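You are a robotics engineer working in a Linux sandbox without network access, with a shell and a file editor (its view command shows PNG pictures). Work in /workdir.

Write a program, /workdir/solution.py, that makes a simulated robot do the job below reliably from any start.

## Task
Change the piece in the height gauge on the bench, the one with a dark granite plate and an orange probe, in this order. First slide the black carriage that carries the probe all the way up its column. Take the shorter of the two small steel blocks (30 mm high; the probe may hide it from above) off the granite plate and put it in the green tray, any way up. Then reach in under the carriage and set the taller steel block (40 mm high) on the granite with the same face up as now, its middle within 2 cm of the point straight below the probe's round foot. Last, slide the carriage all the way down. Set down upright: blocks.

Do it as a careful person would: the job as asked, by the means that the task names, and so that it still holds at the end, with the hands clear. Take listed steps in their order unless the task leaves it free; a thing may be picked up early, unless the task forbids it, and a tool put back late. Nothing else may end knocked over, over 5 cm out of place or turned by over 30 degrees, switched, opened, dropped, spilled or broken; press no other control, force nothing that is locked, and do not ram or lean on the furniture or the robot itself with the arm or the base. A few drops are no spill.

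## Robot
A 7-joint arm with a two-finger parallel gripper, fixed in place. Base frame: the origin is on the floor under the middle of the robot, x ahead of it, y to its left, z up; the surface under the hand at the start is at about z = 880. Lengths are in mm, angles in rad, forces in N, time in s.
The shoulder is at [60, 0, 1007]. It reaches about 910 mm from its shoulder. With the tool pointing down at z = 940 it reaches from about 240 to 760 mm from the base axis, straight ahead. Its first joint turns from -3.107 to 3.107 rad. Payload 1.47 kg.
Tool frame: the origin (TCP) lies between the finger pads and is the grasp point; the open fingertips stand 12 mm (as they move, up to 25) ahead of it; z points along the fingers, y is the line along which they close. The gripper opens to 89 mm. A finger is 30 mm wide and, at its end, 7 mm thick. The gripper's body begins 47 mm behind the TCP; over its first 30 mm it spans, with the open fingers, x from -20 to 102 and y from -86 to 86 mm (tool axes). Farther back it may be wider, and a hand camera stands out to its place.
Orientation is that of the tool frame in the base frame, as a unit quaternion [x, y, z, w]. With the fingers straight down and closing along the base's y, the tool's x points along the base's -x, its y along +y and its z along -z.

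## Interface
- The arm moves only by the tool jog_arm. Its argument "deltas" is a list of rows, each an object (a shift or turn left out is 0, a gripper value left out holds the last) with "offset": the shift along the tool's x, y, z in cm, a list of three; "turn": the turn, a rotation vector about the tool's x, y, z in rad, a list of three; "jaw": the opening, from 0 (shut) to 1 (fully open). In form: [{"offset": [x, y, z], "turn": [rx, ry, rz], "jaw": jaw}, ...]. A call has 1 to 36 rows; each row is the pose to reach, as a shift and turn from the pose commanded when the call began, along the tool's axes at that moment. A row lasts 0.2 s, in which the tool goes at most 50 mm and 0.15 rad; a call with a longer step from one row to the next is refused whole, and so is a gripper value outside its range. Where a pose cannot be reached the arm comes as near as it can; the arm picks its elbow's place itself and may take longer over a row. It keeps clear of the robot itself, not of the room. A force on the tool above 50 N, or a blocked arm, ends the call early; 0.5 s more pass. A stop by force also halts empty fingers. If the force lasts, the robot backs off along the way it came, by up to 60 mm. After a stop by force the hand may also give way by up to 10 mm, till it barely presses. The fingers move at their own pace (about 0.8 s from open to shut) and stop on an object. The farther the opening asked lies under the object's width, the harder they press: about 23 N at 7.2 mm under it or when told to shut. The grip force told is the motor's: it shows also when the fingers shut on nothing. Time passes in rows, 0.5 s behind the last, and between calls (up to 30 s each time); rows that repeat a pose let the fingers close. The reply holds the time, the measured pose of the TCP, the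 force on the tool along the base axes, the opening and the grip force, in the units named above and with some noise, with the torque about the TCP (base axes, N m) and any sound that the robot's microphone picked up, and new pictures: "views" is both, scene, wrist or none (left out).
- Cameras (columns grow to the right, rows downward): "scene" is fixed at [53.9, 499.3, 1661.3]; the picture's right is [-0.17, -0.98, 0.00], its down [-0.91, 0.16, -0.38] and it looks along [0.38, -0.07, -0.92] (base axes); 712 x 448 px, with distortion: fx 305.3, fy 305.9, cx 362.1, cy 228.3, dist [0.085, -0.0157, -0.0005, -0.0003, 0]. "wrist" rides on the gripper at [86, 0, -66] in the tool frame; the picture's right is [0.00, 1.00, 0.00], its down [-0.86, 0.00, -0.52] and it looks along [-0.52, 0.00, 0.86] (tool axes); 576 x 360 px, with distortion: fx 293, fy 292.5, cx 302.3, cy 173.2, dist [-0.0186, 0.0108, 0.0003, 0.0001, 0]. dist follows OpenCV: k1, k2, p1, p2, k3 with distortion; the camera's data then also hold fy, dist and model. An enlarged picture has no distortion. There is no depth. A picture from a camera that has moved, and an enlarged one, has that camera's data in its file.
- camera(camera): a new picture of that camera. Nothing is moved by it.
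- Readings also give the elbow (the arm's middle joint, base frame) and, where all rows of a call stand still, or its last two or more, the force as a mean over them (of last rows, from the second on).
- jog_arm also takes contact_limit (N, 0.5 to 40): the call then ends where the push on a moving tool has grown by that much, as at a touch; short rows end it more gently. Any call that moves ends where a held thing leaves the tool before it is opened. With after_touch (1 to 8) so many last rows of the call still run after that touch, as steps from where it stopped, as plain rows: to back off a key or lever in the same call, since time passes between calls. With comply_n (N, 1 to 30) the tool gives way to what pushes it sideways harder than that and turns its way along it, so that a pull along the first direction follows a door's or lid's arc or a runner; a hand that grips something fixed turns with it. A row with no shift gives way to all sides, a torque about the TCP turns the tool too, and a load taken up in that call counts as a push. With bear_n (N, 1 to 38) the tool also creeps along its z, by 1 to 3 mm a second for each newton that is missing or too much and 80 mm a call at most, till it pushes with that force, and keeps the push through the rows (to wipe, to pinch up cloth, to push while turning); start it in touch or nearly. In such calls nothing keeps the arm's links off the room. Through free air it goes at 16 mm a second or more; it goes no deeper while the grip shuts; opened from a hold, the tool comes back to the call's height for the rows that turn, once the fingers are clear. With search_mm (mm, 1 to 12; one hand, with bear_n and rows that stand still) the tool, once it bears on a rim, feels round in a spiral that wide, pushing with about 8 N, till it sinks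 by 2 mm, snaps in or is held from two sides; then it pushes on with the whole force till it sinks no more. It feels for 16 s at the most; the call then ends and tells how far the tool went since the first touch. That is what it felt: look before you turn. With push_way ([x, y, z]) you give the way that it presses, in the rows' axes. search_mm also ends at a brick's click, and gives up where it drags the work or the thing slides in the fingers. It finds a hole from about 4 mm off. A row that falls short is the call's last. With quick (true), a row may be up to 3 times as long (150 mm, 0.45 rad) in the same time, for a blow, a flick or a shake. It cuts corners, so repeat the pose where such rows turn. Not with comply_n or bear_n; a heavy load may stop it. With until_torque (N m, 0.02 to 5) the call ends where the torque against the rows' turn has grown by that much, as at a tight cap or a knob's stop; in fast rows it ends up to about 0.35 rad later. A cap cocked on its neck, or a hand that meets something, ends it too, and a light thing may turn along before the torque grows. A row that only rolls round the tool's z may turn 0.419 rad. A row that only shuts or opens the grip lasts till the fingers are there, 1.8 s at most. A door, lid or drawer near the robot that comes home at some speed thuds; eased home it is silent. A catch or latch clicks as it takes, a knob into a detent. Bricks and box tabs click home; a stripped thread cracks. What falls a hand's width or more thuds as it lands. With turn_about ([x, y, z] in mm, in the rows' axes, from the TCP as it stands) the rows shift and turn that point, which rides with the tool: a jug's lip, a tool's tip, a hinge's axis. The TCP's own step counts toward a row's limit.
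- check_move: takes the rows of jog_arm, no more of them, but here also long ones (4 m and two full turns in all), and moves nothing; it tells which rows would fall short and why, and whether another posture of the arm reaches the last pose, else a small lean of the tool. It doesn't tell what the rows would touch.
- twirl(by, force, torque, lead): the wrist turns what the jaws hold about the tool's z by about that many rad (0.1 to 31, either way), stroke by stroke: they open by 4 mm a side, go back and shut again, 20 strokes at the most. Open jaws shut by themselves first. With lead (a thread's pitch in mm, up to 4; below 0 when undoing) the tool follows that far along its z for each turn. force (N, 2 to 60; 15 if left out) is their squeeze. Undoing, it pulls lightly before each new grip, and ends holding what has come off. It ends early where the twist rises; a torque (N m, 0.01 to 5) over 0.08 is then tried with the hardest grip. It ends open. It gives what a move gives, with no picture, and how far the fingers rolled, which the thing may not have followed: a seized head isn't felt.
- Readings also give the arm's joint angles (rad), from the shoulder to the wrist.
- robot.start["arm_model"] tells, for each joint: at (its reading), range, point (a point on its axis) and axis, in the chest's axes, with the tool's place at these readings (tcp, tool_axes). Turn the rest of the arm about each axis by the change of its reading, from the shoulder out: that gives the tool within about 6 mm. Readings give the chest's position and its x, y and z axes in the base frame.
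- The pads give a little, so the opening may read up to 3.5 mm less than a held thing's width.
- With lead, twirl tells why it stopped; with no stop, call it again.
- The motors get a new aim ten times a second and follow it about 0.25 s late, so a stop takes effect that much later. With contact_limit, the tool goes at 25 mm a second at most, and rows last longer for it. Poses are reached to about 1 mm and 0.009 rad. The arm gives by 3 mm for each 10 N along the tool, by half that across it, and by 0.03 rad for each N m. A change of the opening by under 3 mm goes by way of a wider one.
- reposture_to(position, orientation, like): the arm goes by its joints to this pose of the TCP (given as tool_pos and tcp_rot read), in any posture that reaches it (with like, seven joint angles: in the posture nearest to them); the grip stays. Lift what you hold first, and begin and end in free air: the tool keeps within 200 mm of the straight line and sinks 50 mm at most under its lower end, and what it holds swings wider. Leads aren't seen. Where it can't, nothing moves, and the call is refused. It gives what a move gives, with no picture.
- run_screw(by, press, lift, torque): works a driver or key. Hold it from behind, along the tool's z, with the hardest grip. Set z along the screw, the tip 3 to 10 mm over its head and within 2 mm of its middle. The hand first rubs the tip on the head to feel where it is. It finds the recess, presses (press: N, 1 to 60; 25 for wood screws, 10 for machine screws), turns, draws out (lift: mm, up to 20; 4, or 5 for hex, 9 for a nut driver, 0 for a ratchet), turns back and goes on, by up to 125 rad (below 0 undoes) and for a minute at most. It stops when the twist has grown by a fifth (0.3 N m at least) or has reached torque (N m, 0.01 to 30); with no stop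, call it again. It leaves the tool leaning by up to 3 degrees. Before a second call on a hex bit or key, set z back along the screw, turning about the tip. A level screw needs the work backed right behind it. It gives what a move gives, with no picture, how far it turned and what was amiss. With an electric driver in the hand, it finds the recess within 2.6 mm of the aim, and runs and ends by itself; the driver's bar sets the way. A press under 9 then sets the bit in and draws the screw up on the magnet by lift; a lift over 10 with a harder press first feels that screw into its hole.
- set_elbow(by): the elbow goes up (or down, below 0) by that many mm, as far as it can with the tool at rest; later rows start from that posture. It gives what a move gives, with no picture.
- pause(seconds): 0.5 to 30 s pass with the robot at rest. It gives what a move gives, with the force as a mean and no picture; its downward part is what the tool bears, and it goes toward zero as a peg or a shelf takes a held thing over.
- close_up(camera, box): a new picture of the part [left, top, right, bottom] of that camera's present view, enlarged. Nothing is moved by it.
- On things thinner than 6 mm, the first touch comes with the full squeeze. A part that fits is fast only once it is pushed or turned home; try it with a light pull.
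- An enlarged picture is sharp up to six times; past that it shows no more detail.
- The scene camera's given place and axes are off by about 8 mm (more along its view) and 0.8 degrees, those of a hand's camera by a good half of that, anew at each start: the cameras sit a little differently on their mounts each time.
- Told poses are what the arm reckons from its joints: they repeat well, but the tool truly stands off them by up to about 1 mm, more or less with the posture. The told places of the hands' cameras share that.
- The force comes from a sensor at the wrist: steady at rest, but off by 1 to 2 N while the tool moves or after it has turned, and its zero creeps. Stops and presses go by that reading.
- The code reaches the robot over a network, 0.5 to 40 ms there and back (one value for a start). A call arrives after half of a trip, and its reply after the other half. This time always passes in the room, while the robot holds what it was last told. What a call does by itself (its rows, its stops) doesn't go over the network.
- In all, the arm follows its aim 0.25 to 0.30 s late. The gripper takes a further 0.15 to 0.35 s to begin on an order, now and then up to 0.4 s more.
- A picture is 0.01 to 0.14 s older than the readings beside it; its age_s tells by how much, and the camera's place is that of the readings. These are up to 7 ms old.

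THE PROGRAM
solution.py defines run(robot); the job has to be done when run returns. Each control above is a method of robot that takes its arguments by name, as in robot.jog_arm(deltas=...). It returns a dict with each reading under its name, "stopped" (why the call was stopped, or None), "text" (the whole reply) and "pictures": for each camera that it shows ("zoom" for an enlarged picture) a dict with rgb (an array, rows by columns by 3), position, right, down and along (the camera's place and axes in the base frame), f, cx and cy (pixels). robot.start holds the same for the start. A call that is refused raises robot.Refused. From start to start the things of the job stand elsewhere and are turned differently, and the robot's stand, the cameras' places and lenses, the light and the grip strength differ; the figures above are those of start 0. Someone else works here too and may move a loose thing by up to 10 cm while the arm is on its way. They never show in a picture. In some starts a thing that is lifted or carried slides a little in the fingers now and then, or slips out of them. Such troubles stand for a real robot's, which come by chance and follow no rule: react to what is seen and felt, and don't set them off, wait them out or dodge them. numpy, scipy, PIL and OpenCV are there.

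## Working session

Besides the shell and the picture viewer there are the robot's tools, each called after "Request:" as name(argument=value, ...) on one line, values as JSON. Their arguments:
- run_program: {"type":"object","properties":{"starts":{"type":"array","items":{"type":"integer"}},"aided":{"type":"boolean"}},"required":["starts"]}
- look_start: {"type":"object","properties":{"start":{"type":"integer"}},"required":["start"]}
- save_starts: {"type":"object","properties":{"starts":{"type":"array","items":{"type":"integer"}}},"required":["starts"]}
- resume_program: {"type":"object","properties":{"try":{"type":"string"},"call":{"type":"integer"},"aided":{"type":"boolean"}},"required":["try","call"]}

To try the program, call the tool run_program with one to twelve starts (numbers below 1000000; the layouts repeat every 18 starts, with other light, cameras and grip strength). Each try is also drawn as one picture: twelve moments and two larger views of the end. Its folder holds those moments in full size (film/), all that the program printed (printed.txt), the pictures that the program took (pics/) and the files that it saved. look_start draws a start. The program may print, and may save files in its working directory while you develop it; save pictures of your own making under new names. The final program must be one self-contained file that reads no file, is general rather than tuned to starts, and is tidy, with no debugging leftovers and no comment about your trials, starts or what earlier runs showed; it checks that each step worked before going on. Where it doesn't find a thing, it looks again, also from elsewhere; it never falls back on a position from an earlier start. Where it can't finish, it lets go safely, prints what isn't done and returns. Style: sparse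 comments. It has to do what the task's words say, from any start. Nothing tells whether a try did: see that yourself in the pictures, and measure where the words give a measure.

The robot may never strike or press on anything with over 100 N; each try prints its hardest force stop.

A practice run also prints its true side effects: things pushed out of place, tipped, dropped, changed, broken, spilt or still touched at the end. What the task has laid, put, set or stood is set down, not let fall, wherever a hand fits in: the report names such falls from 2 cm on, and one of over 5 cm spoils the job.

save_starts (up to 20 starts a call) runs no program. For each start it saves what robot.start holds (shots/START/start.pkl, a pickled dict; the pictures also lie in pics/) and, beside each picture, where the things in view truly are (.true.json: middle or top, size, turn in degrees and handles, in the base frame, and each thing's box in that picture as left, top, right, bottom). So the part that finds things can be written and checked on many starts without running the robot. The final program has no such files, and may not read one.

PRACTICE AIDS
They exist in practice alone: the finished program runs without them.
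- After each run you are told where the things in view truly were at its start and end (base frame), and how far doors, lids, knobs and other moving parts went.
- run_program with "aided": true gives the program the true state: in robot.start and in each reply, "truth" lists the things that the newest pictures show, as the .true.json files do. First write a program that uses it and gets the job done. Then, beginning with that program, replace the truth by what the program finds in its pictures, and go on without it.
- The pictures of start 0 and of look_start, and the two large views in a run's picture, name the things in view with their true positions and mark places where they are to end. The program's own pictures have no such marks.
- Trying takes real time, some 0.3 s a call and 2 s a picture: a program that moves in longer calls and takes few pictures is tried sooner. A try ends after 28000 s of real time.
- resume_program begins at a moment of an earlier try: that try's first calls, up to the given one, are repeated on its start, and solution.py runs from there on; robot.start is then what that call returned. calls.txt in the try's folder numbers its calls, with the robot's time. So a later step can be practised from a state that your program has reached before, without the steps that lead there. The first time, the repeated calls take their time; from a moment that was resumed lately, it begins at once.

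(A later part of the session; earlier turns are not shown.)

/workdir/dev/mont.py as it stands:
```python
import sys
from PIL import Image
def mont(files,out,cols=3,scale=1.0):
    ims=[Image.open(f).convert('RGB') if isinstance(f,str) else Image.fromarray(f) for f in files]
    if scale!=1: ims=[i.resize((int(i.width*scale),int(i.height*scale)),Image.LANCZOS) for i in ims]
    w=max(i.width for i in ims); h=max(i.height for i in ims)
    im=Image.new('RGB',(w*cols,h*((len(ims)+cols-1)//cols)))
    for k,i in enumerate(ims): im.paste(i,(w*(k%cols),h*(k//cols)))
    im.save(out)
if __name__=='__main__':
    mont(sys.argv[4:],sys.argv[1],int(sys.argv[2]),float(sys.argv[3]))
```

View /workdir/pics/t.png

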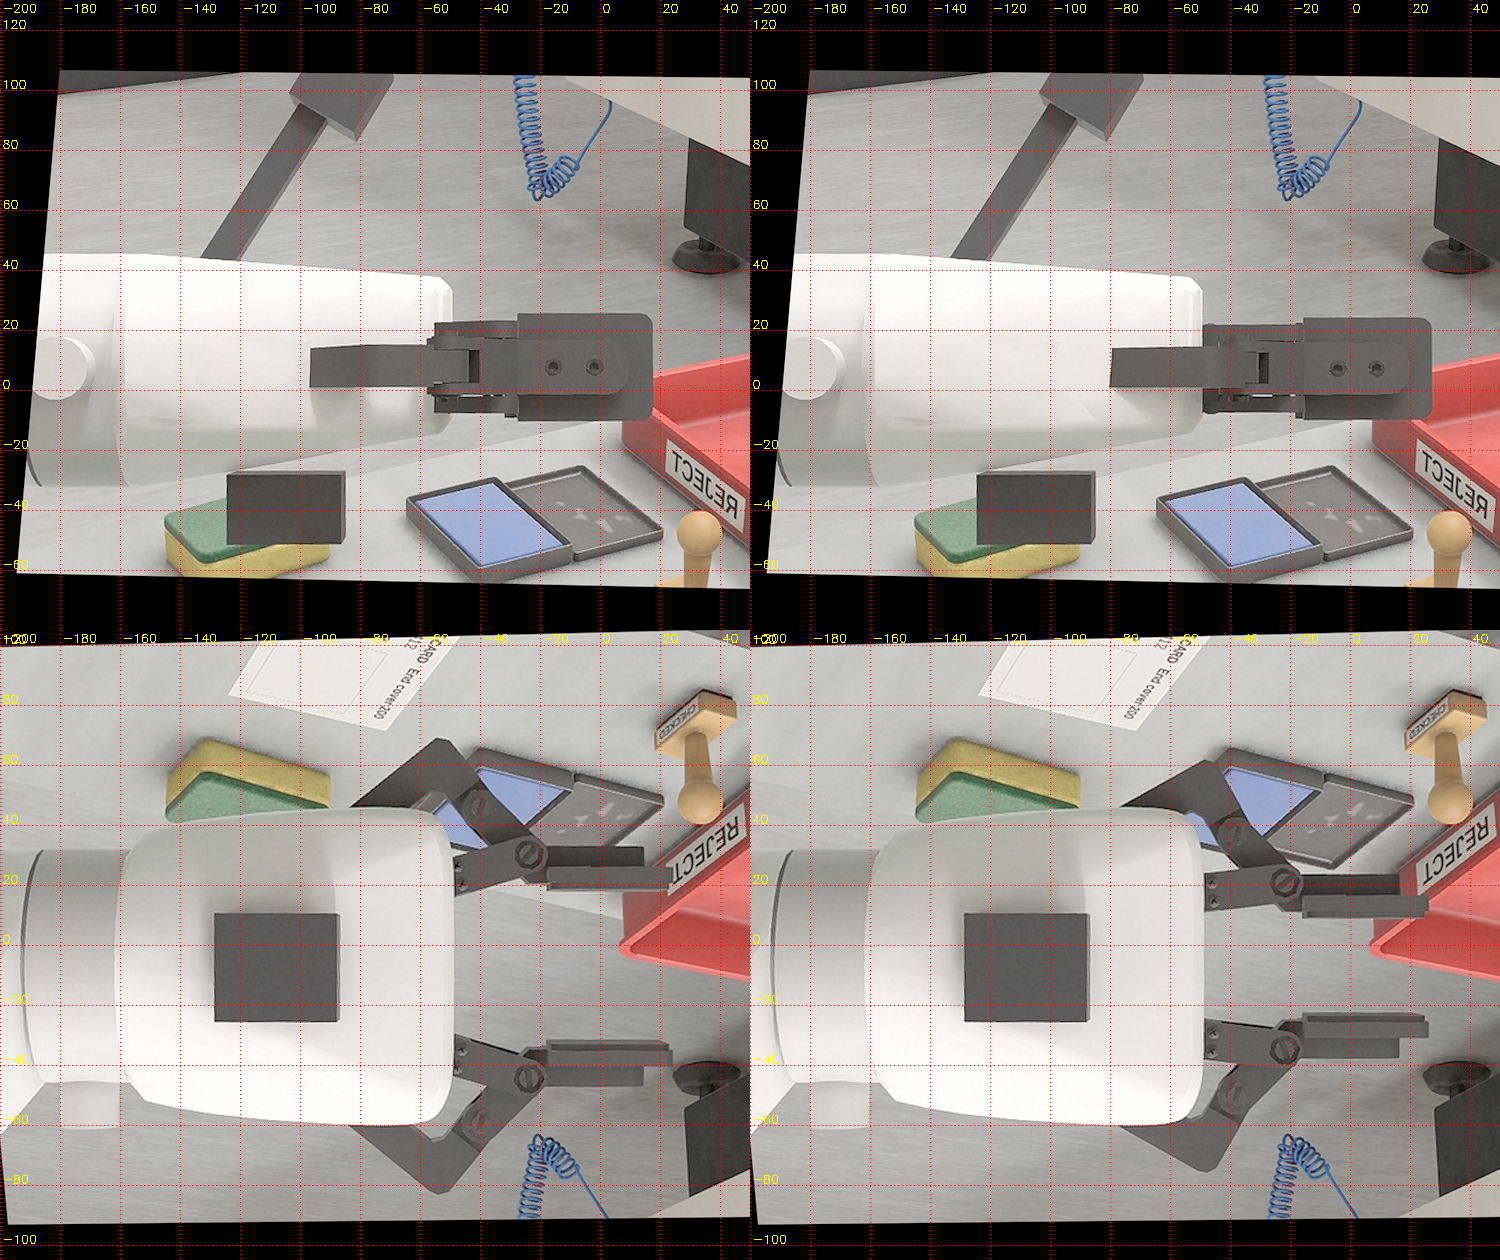

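```bash
cd /workdir/dev; cat > p_head.py <<'EOF'
"""Change the piece in the height gauge: carriage up, short block to the tray,
tall block under the probe, carriage down. Lengths in mm, angles in rad."""
from dataclasses import dataclass, replace

import cv2
import numpy as np
from scipy import ndimage
from scipy.optimize import least_squares
from scipy.spatial.transform import Rotation

UP = np.array([0.0, 0.0, 1.0])
BENCH_Z = 880.0
FULL_OPENING = 89.0

# The gauge's frame: origin on the granite below the probe, x toward the column, y to the left.
PLATE_FRONT, PLATE_BACK, PLATE_HALF, PLATE_HEIGHT = -230.0, 130.0, 140.0, 50.0
COLUMN_X = 80.0
TRAVEL = 90.0
FOOT_RADIUS = 22.0
# Heights on the carriage, counted from the probe's foot when that hangs free.
PROBE_LOW, PROBE_HIGH, PROBE_RADIUS = 80.0, 170.0, 18.0
HANDLE_Z, HANDLE_Y, HANDLE_RADIUS = 130.0, 78.0, 9.0

SHORT = (35.0, 30.0, 30.0)
TALL = (35.0, 30.0, 40.0)
TRAY = (250.0, 250.0, 50.0)
REACH_TILT = np.radians(42)


class Failed(Exception):
    """A step could not be done."""


# ---------------------------------------------------------------- geometry

def unit(v):
    return v / np.linalg.norm(v, axis=-1, keepdims=True)


def wrap(angle, period=2 * np.pi):
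    return (angle + period / 2) % period - period / 2


def level(heading):
    return np.array([np.cos(heading), np.sin(heading), 0.0])


def bearing(v):
    return np.arctan2(v[1], v[0])


def turned(vector):
    return Rotation.from_rotvec(vector).as_matrix()


def turn_of(matrix):
    return Rotation.from_matrix(matrix).as_rotvec()


def tool_axes(heading, tilt=0.0, roll=0.0):
    """Fingers leaning from straight down toward heading; with no roll the camera trails."""
    z = level(heading) * np.sin(tilt) - UP * np.cos(tilt)
    x = -level(heading) * np.cos(tilt) - UP * np.sin(tilt)
    return np.column_stack([x, np.cross(z, x), z]) @ turned(UP * roll)


@dataclass
class Thing:
    """Something that stands level: the middle of its foot, its turn and its size."""
    foot: np.ndarray
    yaw: float
    size: tuple = (0.0, 0.0, 0.0)

    def world(self, points):
        return self.foot + np.asarray(points, float) @ turned(UP * self.yaw).T

    def local(self, points):
        return (np.asarray(points, float) - self.foot) @ turned(UP * self.yaw)

    @property
    def middle(self):
        return self.foot + UP * self.size[2] / 2


EOF
cat > p_arm.py <<'EOF'
# ---------------------------------------------------------------- the arm

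class Arm:
    """Moves the tool to poses in the base frame and keeps the latest readings."""

    def __init__(self, robot):
        self.robot = robot
        model = robot.start["arm_model"]
        chest = np.array(robot.start["chest position"])
        axes = np.array(robot.start["chest axes"])
        self.zero = np.array(model["at"])
        self.limits = np.array(model["range"]).T
        self.joint_points = chest + np.array(model["point"]) @ axes
        self.joint_axes = unit(np.array(model["axis"]) @ axes)
        self.zero_pos = chest + np.array(model["tcp"]) @ axes
        self.zero_rot = (np.array(model["tool_axes"]) @ axes).T
        self.shoulder = self.joint_points[0]
        self.note(robot.start)

    def note(self, reply):
        self.pos = np.array(reply["tool_pos"], float)
        self.rot = Rotation.from_quat(reply["tcp_rot"]).as_matrix()
        self.joints = np.array(reply["joint angles"])
        self.force = np.array(reply["force"])
        self.opening = reply["opening"]
        self.elbow = np.array(reply["elbow"])
        return reply["stopped"]

    def forward(self, joints):
        rot, shift, points, axes = np.eye(3), np.zeros(3), [], []
        turns = turned(self.joint_axes * (joints - self.zero)[:, None])
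        for point, axis, turn in zip(self.joint_points, self.joint_axes, turns):
            points.append(rot @ point + shift)
            axes.append(rot @ axis)
            shift = shift + rot @ (point - turn @ point)
            rot = rot @ turn
        return rot @ self.zero_pos + shift, rot @ self.zero_rot, np.array(points), np.array(axes)

    def posture(self, pos, rot):
        """Joint angles with the elbow up that reach a pose, or None."""
        azimuth, *_, spin = self.coordinates(pos, rot)
        joints = np.array([azimuth, 0.2, 0.0, 1.4, 0.0, 1.2, -0.85 * spin])
        for _ in range(60):
            at, axes_now, points, axes = self.forward(joints)
            error = np.r_[(pos - at) / 300, turn_of(rot @ axes_now.T)]
            if np.abs(error).max() < 1e-3:
                return joints if joints[3] > 0.65 else None
            jacobian = np.vstack([np.cross(axes, at - points).T / 300, axes.T])
            step = jacobian.T @ np.linalg.solve(jacobian @ jacobian.T + 1e-3 * np.eye(6), error)
            step *= min(1.0, 0.3 / np.abs(step).max())
            joints = np.clip(joints + step, self.limits[0] + 0.1, self.limits[1] - 0.1)
        return None

    def coordinates(self, pos, rot):
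        """A pose as azimuth, radius and height round the shoulder, the tool's lean and its spin."""
        out = pos - self.shoulder
        rot = turned(-UP * bearing(out)) @ rot
        axis = np.cross(-UP, rot[:, 2])
        lean = axis / np.sinc(np.arccos(np.clip(-rot[2, 2], -1, 1)) / np.pi)
        spin = bearing(turned(-lean) @ rot[:, 0])
        return np.array([bearing(out), np.hypot(*out[:2]), pos[2], lean[0], lean[1], spin])

    def pose(self, coordinates):
        azimuth, radius, height, lean_x, lean_y, spin = coordinates
        pos = self.shoulder * [1, 1, 0] + level(azimuth) * radius + UP * height
        return pos, turned(UP * azimuth) @ turned([lean_x, lean_y, 0]) @ tool_axes(spin + np.pi)

    def follow(self, poses, **options):
        """Run through poses, one a row; returns why the arm stopped early, or None."""
        for first in range(0, len(poses), 36):
            rows = [{"offset": (self.rot.T @ (pos - self.pos) / 10).tolist(),
                     "turn": turn_of(self.rot.T @ rot).tolist()}
                    for pos, rot in poses[first:first + 36]]
            stopped = self.note(self.robot.jog_arm(deltas=rows, **options))
            if stopped:
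                return stopped
        return None

    def line(self, pos, rot=None, step=25.0, **options):
        shift = pos - self.pos
        turn = np.zeros(3) if rot is None else turn_of(rot @ self.rot.T)
        count = int(max(np.linalg.norm(shift) / step, np.linalg.norm(turn) / 0.1)) + 1
        parts = np.arange(1, count + 1) / count
        return self.follow([(self.pos + shift * s, turned(turn * s) @ self.rot) for s in parts],
                           **options)

    def arc(self, start, end, step=40.0):
        """Poses that lead round the shoulder, never spinning the wrist through its end stop."""
        first, last = self.coordinates(*start), self.coordinates(*end)
        wound = -(self.joints[4] + self.joints[6])
        if abs(first[5]) > 2.2 and first[5] * wound < 0:
            first[5] -= np.sign(first[5]) * 2 * np.pi
        fine = [self.pose(first + (last - first) * s) for s in np.linspace(0, 1, 21)]
        rows = max(max(np.linalg.norm(b[0] - a[0]) / step,
                       np.linalg.norm(turn_of(b[1] @ a[1].T)) / 0.11)
                   for a, b in zip(fine, fine[1:]))
        count = int(rows * 20) + 1
        return [self.pose(first + (last - first) * k / count) for k in range(1, count + 1)]

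    def settle(self, pos, rot):
        for _ in range(3):
            if (np.linalg.norm(pos - self.pos) < 0.8
                    and np.linalg.norm(turn_of(rot @ self.rot.T)) < 0.008):
                return
            self.line(pos, rot)

    def grip(self, opening):
        self.note(self.robot.jog_arm(deltas=[{"jaw": min(1.0, opening / FULL_OPENING)}] * 2))


EOF
cat > e3.py <<'EOF'
import pickle
np.set_printoptions(precision=2,suppress=True,linewidth=200)
def run(robot):
    A=Arm(robot); d=np.radians; log=[]; truth={}
    def upd(r):
        for t in r.get('truth',[]):
            n=t['name']
            if n=='setting block': n='tall' if max(t['size'])>38 else 'short'
            truth[n]=t
    upd(robot.start)
    def st(n,s=None): print(n,A.pos,'q',A.joints,'el',A.elbow[2],'F',A.force,'op',A.opening,s)
    def snap(name,target=None,zoom=3):
        r=robot.camera(camera='wrist'); upd(r); log.append((name,r['pictures']['wrist'],dict(truth),A.pos,A.rot,A.opening))
        if target is not None:
            p=r['pictures']['wrist']; X=np.array([p['right'],p['down'],p['along']])@(target-p['position']); u,v=X[:2]/X[2]*p['f']+[p['cx'],p['cy']]
            w,h=288/zoom,180/zoom; u=np.clip(u,w,576-w); v=np.clip(v,h,360-h)
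            r=robot.close_up(camera='wrist',box=[int(u-w),int(v-h),int(u+w),int(v+h)]); log.append((name+'z',r['pictures']['zoom'],dict(truth),A.pos,A.rot,A.opening))
    def sw(n,p,R):
        P=A.arc((A.pos,A.rot),(p,R)); s=None
        for i in range(0,len(P),24): s=s or A.follow(P[i:i+24])
        e=A.pos-p; A.settle(p,R); st(n,(s,e))
    def cam_at(c,R): return c-R@[86,0,-66.],R
    G=Thing(np.array(truth['probe spot']['top']),d(truth['probe spot']['yaw']+90))
    def blk(n): t=truth[n]; return Thing(np.r_[t['centre'][:2],t['foot_top_z'][0]],d(t['yaw']),t['size'])
    try:
        views=[('B',cam_at(G.world([-270,170,450]),tool_axes(G.yaw-d(90),d(-5)))),('A',cam_at(G.world([-280,0,470]),tool_axes(G.yaw,d(54),np.pi))),('C',cam_at(G.world([-270,-270,450]),tool_axes(G.yaw+d(90),d(-8))))]
        if A.joints[6]>0: views=views[::-1]
        for n,v in views: sw(n,*v); snap(n)
        def slide(c0,c1):
            R=tool_axes(G.yaw,d(58),np.pi/2); H=G.world([80,HANDLE_Y,c0+130])
            sw('hpre0',H-R[:,2]*90-level(G.yaw)*90,R); snap('h0')
            A.line(H-R[:,2]*60,R); A.settle(H-R[:,2]*60,R); snap('h1'); A.grip(50)
            st('hin',A.line(H-R[:,2]*8,R,step=5,contact_limit=8)); A.grip(0); st('grip')
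            p0=A.pos.copy(); sg=np.sign(c1-c0)
            st('s1',A.line(p0+UP*sg*15,step=4,contact_limit=30))
            st('s2',A.line(p0+UP*(c1-c0-sg*6),step=4,contact_limit=30))
            st('s3',A.line(p0+UP*(c1-c0+sg*10),step=1,contact_limit=12))
            A.grip(50); st('open'); A.line(A.pos-R[:,2]*60,R); A.grip(89); snap('h2'); A.line(A.pos-R[:,2]*30-level(G.yaw)*90); snap('h3'); print(truth['probe carriage'])
        slide(50,90)
        B=blk('short')
        for n,h in (('s1',-55),('s2',-20)):
            R=tool_axes(G.yaw+d(h),d(20)); al=R@[-.5177,0,.8556]
            sw(n,*cam_at(B.middle-al*230,R)); snap(n,B.middle)
        B=blk('short')
        rad=bearing(B.foot-A.shoulder); h=rad+wrap(B.yaw-rad,np.pi/2)
        R=tool_axes(h,REACH_TILT); ub=(B.foot-G.foot)@level(h); off=max(14,ub+11)
        p=B.foot-level(h)*off+UP*32; print('h',np.degrees(h-rad),'off',off)
        sw('pre',p-level(h)*80+UP*70,R); snap('s3',B.middle)
        A.line(p-level(h)*45+UP*15,R); A.settle(p-level(h)*45+UP*15,R); A.grip(60); snap('s4'); st('near')
        st('in',A.line(p,R,step=5,contact_limit=6)); snap('s5'); A.grip(0); st('grip')
        stage=G.world([-140,0,0])
        st('out',A.line(p-level(h)*10+UP*4,R,step=5)); st('out',A.line(p-level(h)*50+UP*6,R,step=10))
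        p=stage-level(h)*off+UP*32
        st('stage',A.line(p+UP*6,R,step=15)); snap('s6'); st('down',A.line(p-UP*4,R,step=1,contact_limit=4)); A.grip(60); A.line(p-R[:,2]*40+UP*40); A.grip(89); snap('s7',stage)
        def vpick(name):
            B=blk(name); rad=bearing(B.foot-A.shoulder); h=rad+np.pi+wrap(B.yaw-rad-np.pi,np.pi)
            R=tool_axes(h); sw('over',B.foot+UP*160-level(h)*30,R); snap(name+'1',B.middle,2.5)
            B=blk(name); h=h+wrap(B.yaw-h,np.pi); R=tool_axes(h)
            A.line(B.foot+UP*85,R); A.settle(B.foot+UP*85,R); snap(name+'2',B.middle,2); A.grip(55); print(truth[name])
            st('down',A.line(B.foot+UP*29,R,step=5,contact_limit=6)); A.grip(0); st('grip'); return B,h
        B,h=vpick('short')
        T=blk('parts tray'); z=G.foot[2]+29+14
        st('up',A.line(np.r_[A.pos[:2],z],step=8)); snap('held')
        R=tool_axes(h); sw('tray',np.r_[T.foot[:2],z]+level(h)*30,R)
        st('d',A.line(A.pos-UP*45,step=10)); st('d',A.line(A.pos-UP*25,step=1.5,contact_limit=4)); A.grip(55); A.line(A.pos+UP*140); A.grip(89); snap('intray',A.pos-UP*150); print(truth['short'])
        B,h=vpick('tall')
        st('up',A.line(np.r_[A.pos[:2],z],step=15)); snap('held2')
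        rad=bearing(G.foot-A.shoulder); hi=rad-d(30)
        h2=hi if A.coordinates(A.pos,A.rot)[5]>d(60) else hi+np.pi
        sw('stage',np.r_[stage[:2],z],tool_axes(h2)); st('d',A.line(A.pos-UP*22,step=1.5,contact_limit=4)); A.grip(55); A.line(A.pos+UP*80); A.grip(89); snap('t3',stage+UP*20,2)
        B=blk('tall'); h=hi+wrap(B.yaw-hi,np.pi/2); R=tool_axes(h,REACH_TILT); p=B.foot-level(h)*14+UP*32
        sw('pre',p-R[:,2]*60+UP*40,R); snap('t4',B.middle,2); A.grip(55); A.line(p-R[:,2]*45,R);A.settle(p-R[:,2]*45,R)
        st('in',A.line(p,R,step=5,contact_limit=6)); A.grip(0); st('grip')
        A.line(p+UP*6,step=3); p=G.foot-level(h)*14+UP*32
        st('a',A.line(p-level(h)*45+UP*6,R,step=15)); st('b',A.line(p+UP*3,R,step=5,contact_limit=6)); st('c',A.line(p-UP*5,R,step=1,contact_limit=4))
        r=robot.camera(camera='scene'); pp=r['pictures']['scene']; X=np.array([pp['right'],pp['down'],pp['along']])@(p+UP*40-pp['position']); u,v=X[:2]/X[2]*pp['f']+[pp['cx'],pp['cy']]
        try: robot.close_up(camera='scene',box=[int(u-60),int(v-40),int(u+60),int(v+40)])
        except robot.Refused: pass
        A.grip(55); st('back',A.line(p-level(h)*50+UP*15,step=10)); A.grip(89); A.line(p-level(h)*90+UP*80); snap('t5',G.foot+UP*20,2); print(truth['tall'])
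        A.line(A.pos+UP*80-level(G.yaw)*40)
        slide(90,0)
    finally:
        pickle.dump(log,open('log.pkl','wb'))
EOF
cat p_head.py p_arm.py e3.py > ../solution.py
```

```text
(no output)
```

Request:
run_program(starts=[11], aided=true)

```text
start 11: the program ran to its end; ended at 190 s after 145 calls; force stops 0; side effects: none; picture: runs/004_start11/film.png
truly, at the start (base frame, mm): probe carriage middle [841.0, 102.0, 1107.0], slid to 40.0 (shut 0.0, open 90.0); setting block middle [780.0, 100.0, 945.0], turned -90.0 degrees; parts tray middle [400.0, 250.0, 905.0], turned -90.0 degrees; setting block middle [338.0, -210.0, 900.0], turned -158.0 degrees; probe spot top [780.0, 100.0, 930.0], turned -90.0 degrees
truly, at the end (base frame, mm): probe carriage middle [841.0, 102.0, 1057.0], slid to 90.0 (shut 0.0, open 90.0); setting block middle [401.0, 221.0, 899.0], turned -90.0 degrees; parts tray middle [400.0, 250.0, 905.0], turned -90.0 degrees; setting block middle [779.0, 99.0, 950.0], turned 158.0 degrees; probe spot top [780.0, 100.0, 930.0], turned -90.0 degrees; probe plunger middle [780.0, 100.0, 992.0], slid to 40.0 (shut 0.0, open 60.0); right swing clamp of pallet twenty-three middle [942.0, 347.0, 1134.0], turned to 0.0 degrees (shut 0.0, open 95.0); calibration pallet middle [679.0, 425.0, 953.0], turned -90.0 degrees; zero button middle [946.0, -65.0, 985.0], slid to -0.0 (shut 0.0, open 3.0); parts brush middle [1030.0, 220.0, 897.0], turned -2.0 degrees; fixture pallet middle [1002.0, 425.0, 1065.0], turned -90.0 degrees; rubber stamp middle [810.0, -170.0, 919.0], turned -90.0 degrees; cast housing middle [1028.0, 425.0, 1102.0], turned -72.0 degrees; route card middle [590.0, -205.0, 880.0], turned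 -87.0 degrees
truly, parts that move: probe carriage slides from 0 (shut) to 90 (open) mm: 40 at the start, -0 to 90 on the way, 90 at the end; probe plunger slides from 0 (shut) to 60 (open) mm: -0 at the start, -0 to 40 on the way, 40 at the end; right swing clamp of pallet twenty-three turns from 0 (shut) to 95 (open) degrees: 0 at the start, 0 to 0 on the way, 0 at the end; zero button slides from 0 (shut) to 3 (open) mm: -0 at the start, -0 to -0 on the way, -0 at the end; left swing clamp of pallet twenty-three turns from 0 (shut) to 95 (open) degrees: 0 at the start, 0 to 0 on the way, 0 at the end; spray bottle trigger turns from 0 (shut) to 20 (open) degrees: -0 at the start, -0 to -0 on the way, -0 at the end
.6  99.3 959.4] q [-0.14  0.44  0.4   1.52 -0.18  1.22  0.67] el 1251.9 F [ 0.2  0.4 -1.8] op 30.0 stopped in row 13: the force on the tool changed by as much as was asked; the commanded pose now lies on the row's line, as far along as the tool got
pre [ 590.3  119.7 1046.9] q [-0.18 -0.14  0.5   2.19 -0.71  0.62 -1.93] el 1304.0 F [-0.6 -2.2  2.2] op 88.4 (None, array([-0.5 ,  0.42,  0.31]))
in [628.8 103.7 962.5] q [-0.22  0.1   0.49  2.15 -1.08  0.52 -1.64] el 1294.0 F [ 0.   0.2 -0.3] op 54.3 None
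grip [628.6 103.8 962.4] q [-0.22  0.1   0.49  2.15 -1.08  0.52 -1.64] el 1294.0 F [0.  0.2 0. ] op 30.0 None
a [726.1 122.8 969.9] q [-0.2   0.43  0.54  1.74 -1.13  0.69 -1.73] el 1254.0 F [-0.1  0.  -3.4] op 30.0 None
b [766.  104.8 966. ] q [-0.19  0.55  0.52  1.59 -1.14  0.69 -1.8 ] el 1233.2 F [ 0.   0.3 -0.6] op 30.0 stopped in row 9: the force on the tool changed by as much as was asked; the commanded pose now lies on the row's line, as far along as the tool got
c [765.9 104.9 966. ] q [-0.19  0.55  0.51  1.59 -1.14  0.69 -1.79] el 1232.9 F [0.2 0.2 0.7] op 30.0 stopped in row 4: the force on the tool changed by as much as was asked; the commanded pose now lies on the row's line, as far along as the tool got
back [720.3 123.2 976.5] q [-0.2   0.41  0.54  1.76 -1.1   0.69 -1.73] el 1258.8 F [ 0.2 -0.2  0.1] op 54.3 None
{'name': 'setting block', 'centre': [779.0, 99.0, 950.0], 'size': [35.0, 30.0, 40.0], 'yaw': 158.0, 'tilt': 0, 'foot_top_z': [930.0, 970.0]}
hpre0 [ 694.2  178.  1198.2] q [-0.25  0.05  0.57  1.78 -0.73  0.43 -0.74] el 1297.1 F [2.7 1.7 0. ] op 88.4 (None, array([-0.38,  0.7 ,  0.31]))
hin [ 852.8  178.  1155.1] q [-0.06  0.7   0.52  1.05 -0.96  0.59 -0.81] el 1202.7 F [ 0.  -0.2 -0.1] op 49.7 None
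grip [ 852.5  178.2 1153.8] q [-0.06  0.7   0.52  1.06 -0.95  0.59 -0.81] el 1202.7 F [-2.4 -0.6 -0.2] op 17.6 None
s1 [ 852.7  178.2 1144.4] q [-0.06  0.69  0.5   1.09 -0.98  0.55 -0.77] el 1204.1 F [1.8 0.5 4.1] op 17.6 None
s2 [ 852.7  178.3 1072.7] q [-0.03  0.7   0.38  1.23 -1.11  0.39 -0.56] el 1200.0 F [-0.6  0.1  5.1] op 17.6 None
s3 [ 852.6  178.3 1063.6] q [-0.02  0.7   0.35  1.24 -1.15  0.36 -0.51] el 1199.1 F [-0.7 -0.4 13.6] op 17.6 None
open [ 852.6  178.3 1063.7] q [-0.02  0.7   0.35  1.24 -1.15  0.36 -0.51] el 1199.1 F [-0.1 -0.1 -0.1] op 50.1 None
{'name': 'probe carriage', 'centre': [841.0, 102.0, 1057.0], 'handles': [[860.0, 170.0, 1060.0]], 'moves': 'slides', 'axis': [0.0, 0.0, -1.0], 'now': 90.0, 'shut_open': [0.0, 90.0]}
```

```bash
cd /workdir; cut -c1-175 runs/004_start11/printed.txt | head -42
```

```text
B [ 474.5  200.3 1292.3] q [ 0.41  0.43 -0.01  0.41  0.08  2.26 -1.45] el 1251.0 F [ 0.   1.2 -0.6] op 88.8 (None, array([-40.2 ,  13.72, -13.86]))
A [ 503.    99.5 1291.6] q [ 0.02 -0.62  0.19  2.11 -0.11  0.72  0.28] el 1275.9 F [ 2.8  2.7 -0.2] op 88.8 (None, array([-0.05,  0.8 , -0.63]))
C [ 509.3  -87.3 1300.7] q [-0.16  0.46  0.22  0.35 -0.33  2.29  1.34] el 1247.1 F [0.1 1.9 0.1] op 88.8 (None, array([ 0.8 ,  8.02, -0.27]))
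hpre0 [ 693.8  177.6 1158.1] q [-0.05  0.06  0.34  1.86 -0.87  0.34 -0.59] el 1296.0 F [1.7 1.8 1.4] op 88.8 (None, array([ 0.12, -0.4 ,  0.41]))
hin [ 853.9  178.4 1115.4] q [ 0.04  0.67  0.31  1.16 -0.88  0.44 -0.75] el 1206.0 F [0.3 0.  0.3] op 50.1 None
grip [ 853.2  177.6 1113.9] q [ 0.04  0.67  0.31  1.17 -0.88  0.44 -0.75] el 1207.0 F [-2.1  0.   0. ] op 17.6 None
s1 [ 853.1  177.8 1129.2] q [ 0.03  0.66  0.33  1.13 -0.85  0.48 -0.79] el 1207.1 F [-0.5  0.4 -3.3] op 17.6 None
s2 [ 853.2  177.7 1147.4] q [ 0.03  0.67  0.35  1.09 -0.82  0.52 -0.84] el 1207.1 F [-1.2  0.  -3.3] op 17.6 None
s3 [ 853.4  177.6 1153.9] q [ 0.03  0.67  0.36  1.06 -0.8   0.55 -0.87] el 1206.0 F [ -5.3  -1.  -12.6] op 17.6 None
open [ 853.4  177.6 1153.7] q [ 0.03  0.67  0.36  1.06 -0.8   0.56 -0.87] el 1205.0 F [ 0.1 -0.1  0. ] op 50.1 None
{'name': 'probe carriage', 'centre': [841.0, 102.0, 1147.0], 'handles': [[860.0, 170.0, 1150.0]], 'moves': 'slides', 'axis': [0.0, 0.0, -1.0], 'now': -0.0, 'shut_open': [0.0, 
s1 [ 733.7  162.3 1056.7] q [ 0.28  0.97  0.36  0.39 -0.64  1.71 -1.82] el 1132.1 F [-2.5 -1.4 -1. ] op 88.8 (None, array([-1.82, -0.5 ,  5.51]))
s2 [ 708.1  125.8 1056.8] q [-0.24  0.5   0.7   1.31 -0.58  1.2  -2.28] el 1244.1 F [-2.3 -2.  -0.9] op 88.8 (None, array([-0.66, -0.13,  0.21]))
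h -7.901375855188354 off 14
pre [ 686.3   99.7 1032.1] q [-0.57  0.17  0.74  2.01 -0.63  0.33 -2.49] el 1290.0 F [-2.5 -2.2  0.2] op 88.8 (None, array([ 0.3, -0.3,  0.1]))
near [720.9  99.6 977.2] q [-0.41  0.36  0.58  1.9  -0.92  0.3  -2.27] el 1264.8 F [-2.2 -2.4  0.2] op 60.1 None
in [766.4  98.9 961.8] q [-0.34  0.53  0.54  1.71 -0.96  0.35 -2.29] el 1237.0 F [0.3 0.3 0. ] op 60.1 None
grip [765.8  99.9 962.1] q [-0.33  0.53  0.53  1.71 -0.97  0.35 -2.28] el 1237.9 F [-0.2  0.1  0.4] op 34.8 None
out [756.3  99.2 964.4] q [-0.35  0.5   0.55  1.74 -0.95  0.35 -2.29] el 1243.1 F [ 0.2 -0.1 -2.4] op 34.8 None
out [715.6  99.9 970. ] q [-0.4   0.36  0.56  1.92 -0.94  0.28 -2.24] el 1266.0 F [ 0.1  0.1 -2.2] op 34.8 None
stage [626.4 100.5 966.4] q [-0.46  0.06  0.58  2.27 -0.89  0.13 -2.19] el 1297.0 F [ 0.2 -0.2 -2.4] op 34.8 None
down [626.5 100.6 966.3] q [-0.46  0.06  0.58  2.27 -0.89  0.13 -2.19] el 1296.8 F [ 0.2  0.1 -1.2] op 34.8 stopped in row 5: the force on the tool changed by as much as was a
over [ 640.7  130.5 1089.8] q [-0.07  0.51  0.48  1.04 -0.23  1.63 -1.24] el 1239.9 F [-0.1  1.8 -1.9] op 88.4 (None, array([-0.3,  0.5, -0.2]))
{'name': 'setting block', 'centre': [641.0, 100.0, 945.0], 'size': [35.0, 30.0, 30.0], 'yaw': -90.0, 'tilt': 0, 'foot_top_z': [930.0, 960.0]}
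down [641.4 100.1 958.7] q [-0.22  0.45  0.5   1.52 -0.23  1.22 -1.25] el 1249.9 F [ 0.1 -0.1  0.1] op 54.3 None
grip [641.2 100.1 959. ] q [-0.22  0.45  0.5   1.52 -0.23  1.22 -1.25] el 1249.9 F [-0.3 -0.1  0.1] op 30.0 None
up [642.  100.4 973.6] q [-0.22  0.45  0.5   1.49 -0.22  1.26 -1.26] el 1251.0 F [-0.2 -0.2 -2.4] op 30.0 None
tray [399.8 219.9 973.3] q [-0.09 -0.28  0.62  2.25  0.17  1.11 -1.14] el 1300.9 F [-0.1  0.1 -2.4] op 30.0 (None, array([-1. , -0.7,  0.8]))
d [400.3 220.4 928.2] q [-0.09 -0.21  0.64  2.34  0.15  0.97 -1.12] el 1302.0 F [ 0.1 -0.1 -2.7] op 30.0 None
d [400.1 220.4 913.1] q [-0.09 -0.19  0.65  2.37  0.14  0.93 -1.11] el 1303.1 F [ 0.1  0.  -2.1] op 30.0 stopped in row 13: the force on the tool changed by as much as was ask
{'name': 'setting block', 'centre': [401.0, 221.0, 899.0], 'size': [35.0, 30.0, 30.0], 'yaw': -90.0, 'tilt': 0, 'foot_top_z': [884.0, 914.0]}
over [ 366.3 -198.5 1040. ] q [-0.62 -0.39  0.04  2.21  0.02  1.32 -0.98] el 1298.0 F [ 0.1  0.6 -0.2] op 88.4 (None, array([-1.62,  0.76, -0.8 ]))
{'name': 'setting block', 'centre': [338.0, -210.0, 900.0], 'size': [35.0, 30.0, 40.0], 'yaw': -158.0, 'tilt': 0, 'foot_top_z': [880.0, 920.0]}
down [ 337.9 -209.8  909.6] q [-0.63 -0.34 -0.02  2.56 -0.01  0.93 -1.02] el 1300.9 F [0.1 0.1 0.2] op 54.3 None
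grip [ 337.7 -209.6  909.4] q [-0.63 -0.34 -0.02  2.56 -0.01  0.92 -1.02] el 1301.0 F [ 0.  -0.2  0.1] op 30.0 None
up [ 338.4 -209.9  972.8] q [-0.62 -0.41 -0.03  2.43 -0.01  1.13 -1.02] el 1296.0 F [ 0.   0.2 -3.2] op 30.0 None
stage [640.4 100.4 973.2] q [-0.14  0.43  0.4   1.49 -0.17  1.26  0.67] el 1253.1 F [-0.2 -0.2 -3. ] op 30.0 (None, array([ 0.9, -0.2, -0.9]))
d [640.6  99.3 959.4] q [-0.14  0.44  0.4   1.52 -0.18  1.22  0.67] el 1251.9 F [ 0.2  0.4 -1.8] op 30.0 stopped in row 13: the force on the tool changed by as much as was ask
pre [ 590.3  119.7 1046.9] q [-0.18 -0.14  0.5   2.19 -0.71  0.62 -1.93] el 1304.0 F [-0.6 -2.2  2.2] op 88.4 (None, array([-0.5 ,  0.42,  0.31]))
in [628.8 103.7 962.5] q [-0.22  0.1   0.49  2.15 -1.08  0.52 -1.64] el 1294.0 F [ 0.   0.2 -0.3] op 54.3 None
grip [628.6 103.8 962.4] q [-0.22  0.1   0.49  2.15 -1.08  0.52 -1.64] el 1294.0 F [0.  0.2 0. ] op 30.0 None
a [726.1 122.8 969.9] q [-0.2   0.43  0.54  1.74 -1.13  0.69 -1.73] el 1254.0 F [-0.1  0.  -3.4] op 30.0 None
```

View /workdir/runs/004_start11/film.png

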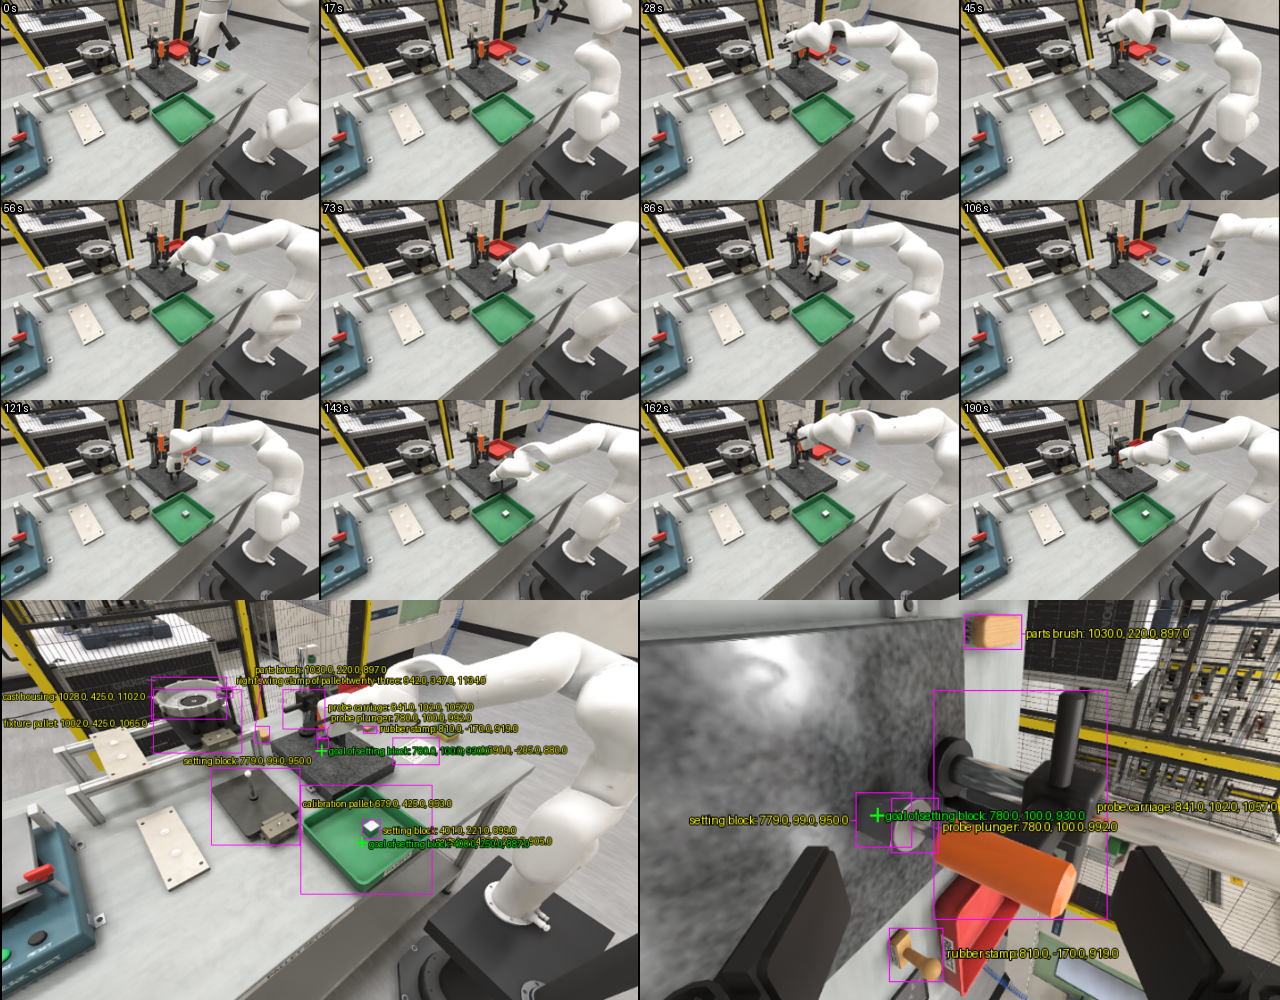

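```bash
cd /workdir/dev; cat > show.py <<'EOF'
import pickle,sys,cv2
from mont import mont
L=pickle.load(open(f'../runs/{sys.argv[1]}/log.pkl','rb'))
print([(i,l[0]) for i,l in enumerate(L)])
ims=[]
for n in sys.argv[4:]:
    l=L[int(n)] if n.isdigit() else [l for l in L if l[0]==n][0]
    im=l[1]['rgb'].copy(); cv2.putText(im,l[0],(5,25),0,.9,(255,255,0),2); ims.append(im)
mont(ims,'../pics/t.png',int(sys.argv[2]),float(sys.argv[3]))
EOF
python3 show.py 004_start11 4 0.75 A B C h0 h1 s1z s2z s3 s4 s5 s6 short1z short2 tall1z tall2 t5z
```

```text
[(0, 'B'), (1, 'A'), (2, 'C'), (3, 'h0'), (4, 'h1'), (5, 'h2'), (6, 'h3'), (7, 's1'), (8, 's1z'), (9, 's2'), (10, 's2z'), (11, 's3'), (12, 's3z'), (13, 's4'), (14, 's5'), (15, 's6'), (16, 's7'), (17, 's7z'), (18, 'short1'), (19, 'short1z'), (20, 'short2'), (21, 'short2z'), (22, 'held'), (23, 'intray'), (24, 'intrayz'), (25, 'tall1'), (26, 'tall1z'), (27, 'tall2'), (28, 'tall2z'), (29, 'held2'), (30, 't3'), (31, 't3z'), (32, 't4'), (33, 't4z'), (34, 't5'), (35, 't5z'), (36, 'h0'), (37, 'h1'), (38, 'h2'), (39, 'h3')]
```

View /workdir/pics/t.png

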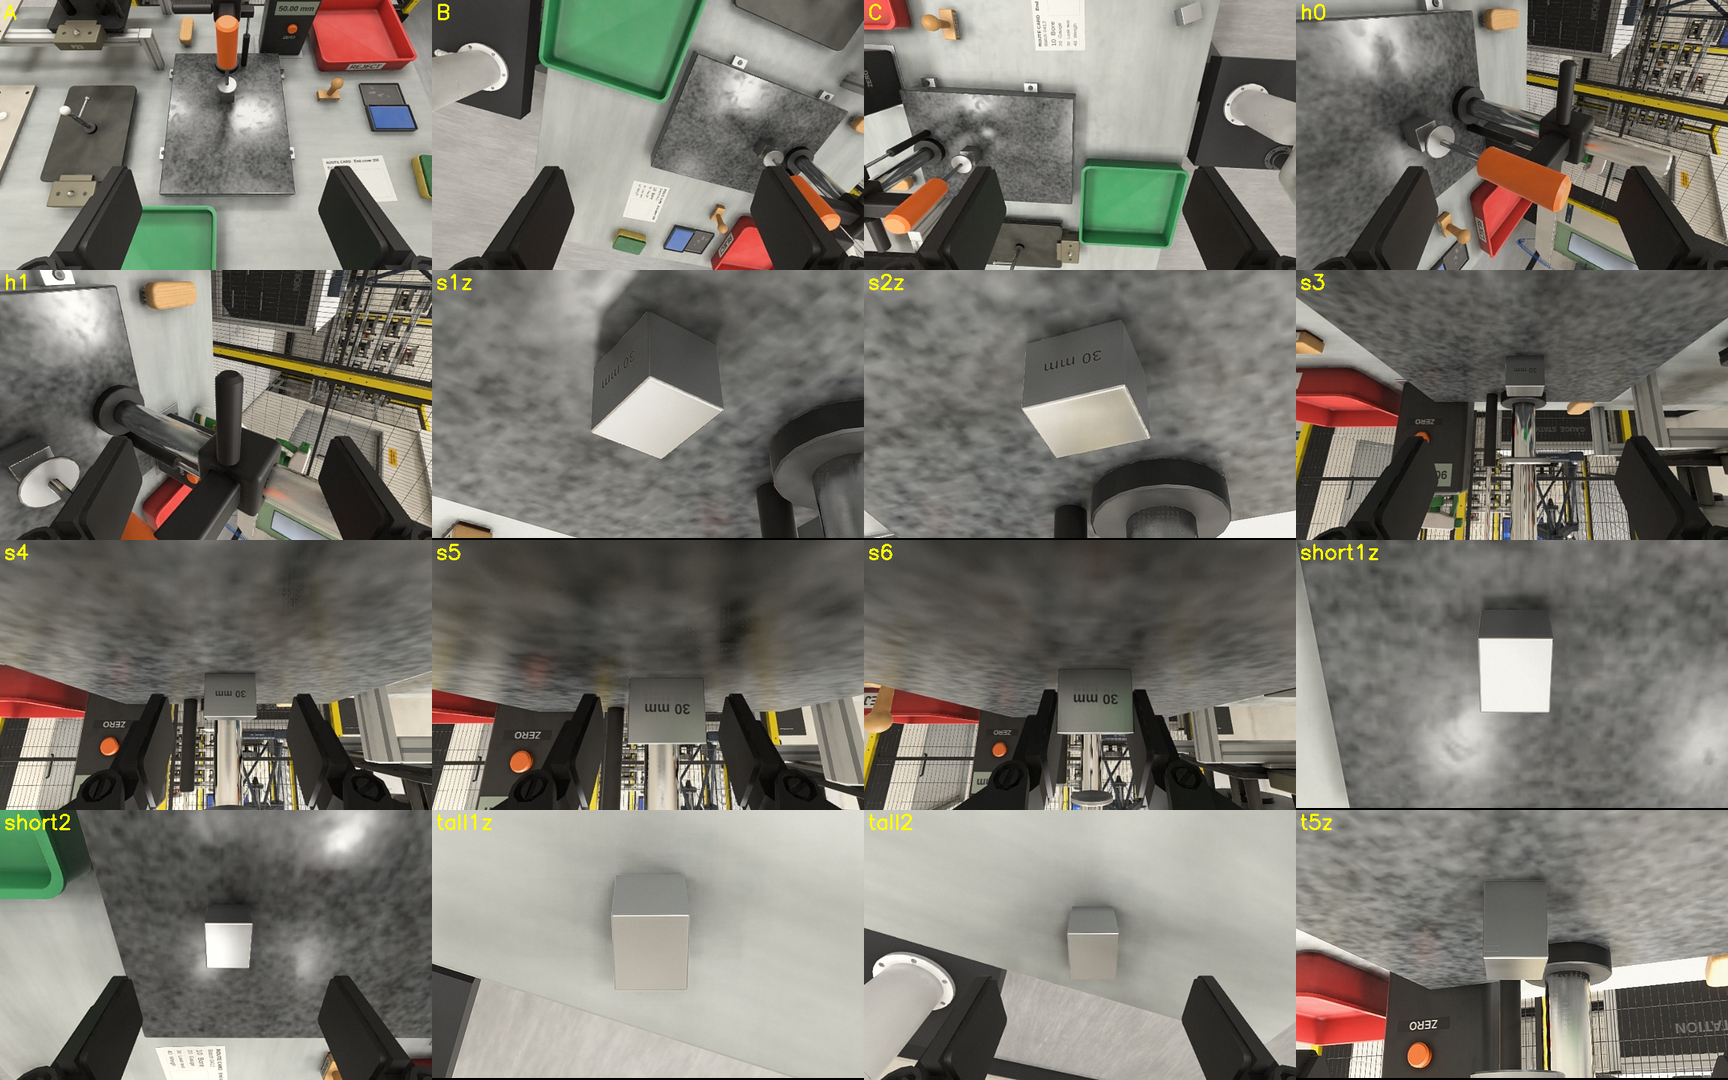

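```bash
cd /workdir/dev; python3 - <<'EOF'
s=open('e3.py').read()
a=s.index("        views=["); b=s.index("        if A.joints[6]>0")
s=s[:a]+"""        def aim(t,R,dist): return cam_at(t-R@[-.5177,0,.8556]*dist,R)
        views=[('L',aim(G.world([-90,-60,0]),tool_axes(G.yaw,d(28),d(90)),470)),('A',aim(G.world([-50,0,0]),tool_axes(G.yaw,d(57),np.pi),520)),('R',aim(G.world([-90,60,0]),tool_axes(G.yaw,d(28),-d(90)),470))]
"""+s[b:]
s=s.replace("A.grip(89); snap('h2');","A.grip(89);").replace("snap('h1'); ","").replace("(('s1',-55),('s2',-20))","(('s2',-25),)").replace("snap('s4'); ","").replace("snap('s5'); ","")
s=s.replace("snap('s6');","snap('s6'); print(truth['short']);").replace("; snap('s7',stage)","").replace("snap('held')","snap('held'); print(truth['short'])").replace("snap('held2')","snap('held2'); print(truth['tall'])")
s=s.replace("        st('d',A.line(A.pos-UP*45","        snap('overtray'); print(truth['short'],truth['parts tray']); st('d',A.line(A.pos-UP*45")
s=s.replace("        B,h=vpick('tall')","""        for k,a in enumerate((10,-30)):
            az=bearing(G.foot-A.shoulder)+d(a)
            sw('D',*cam_at(A.shoulder*[1,1,0]+level(az)*450+UP*1300,tool_axes(az,d(20),np.pi))); snap('D%d'%k)
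        print(truth['tall'])
        B,h=vpick('tall')""")
s=s.replace("snap(name+'2',B.middle,2)","snap(name+'2')").replace("snap('t3',stage+UP*20,2)","snap('t3')").replace("snap('t4',B.middle,2)","snap('t4')")
s=s.replace("'op',A.opening,s)","'op',A.opening,str(s)[:70])")
a=s.index("        r=robot.camera(camera='scene')"); b=s.index("        A.grip(55); st('back'")
s=s[:a]+s[b:]
s=s.replace("        pickle.dump(log,open('log.pkl','wb'))","        pickle.dump(log,open('log.pkl','wb')); open('out.txt','w').write('\\n'.join(OUT))")
s=s.replace("def run(robot):","OUT=[]\ndef print(*a): OUT.append(' '.join(map(str,a)))\ndef run(robot):")
open('e4.py','w').write(s)
EOF
cat p_head.py p_arm.py e4.py > ../solution.py
```

```text
(no output)
```

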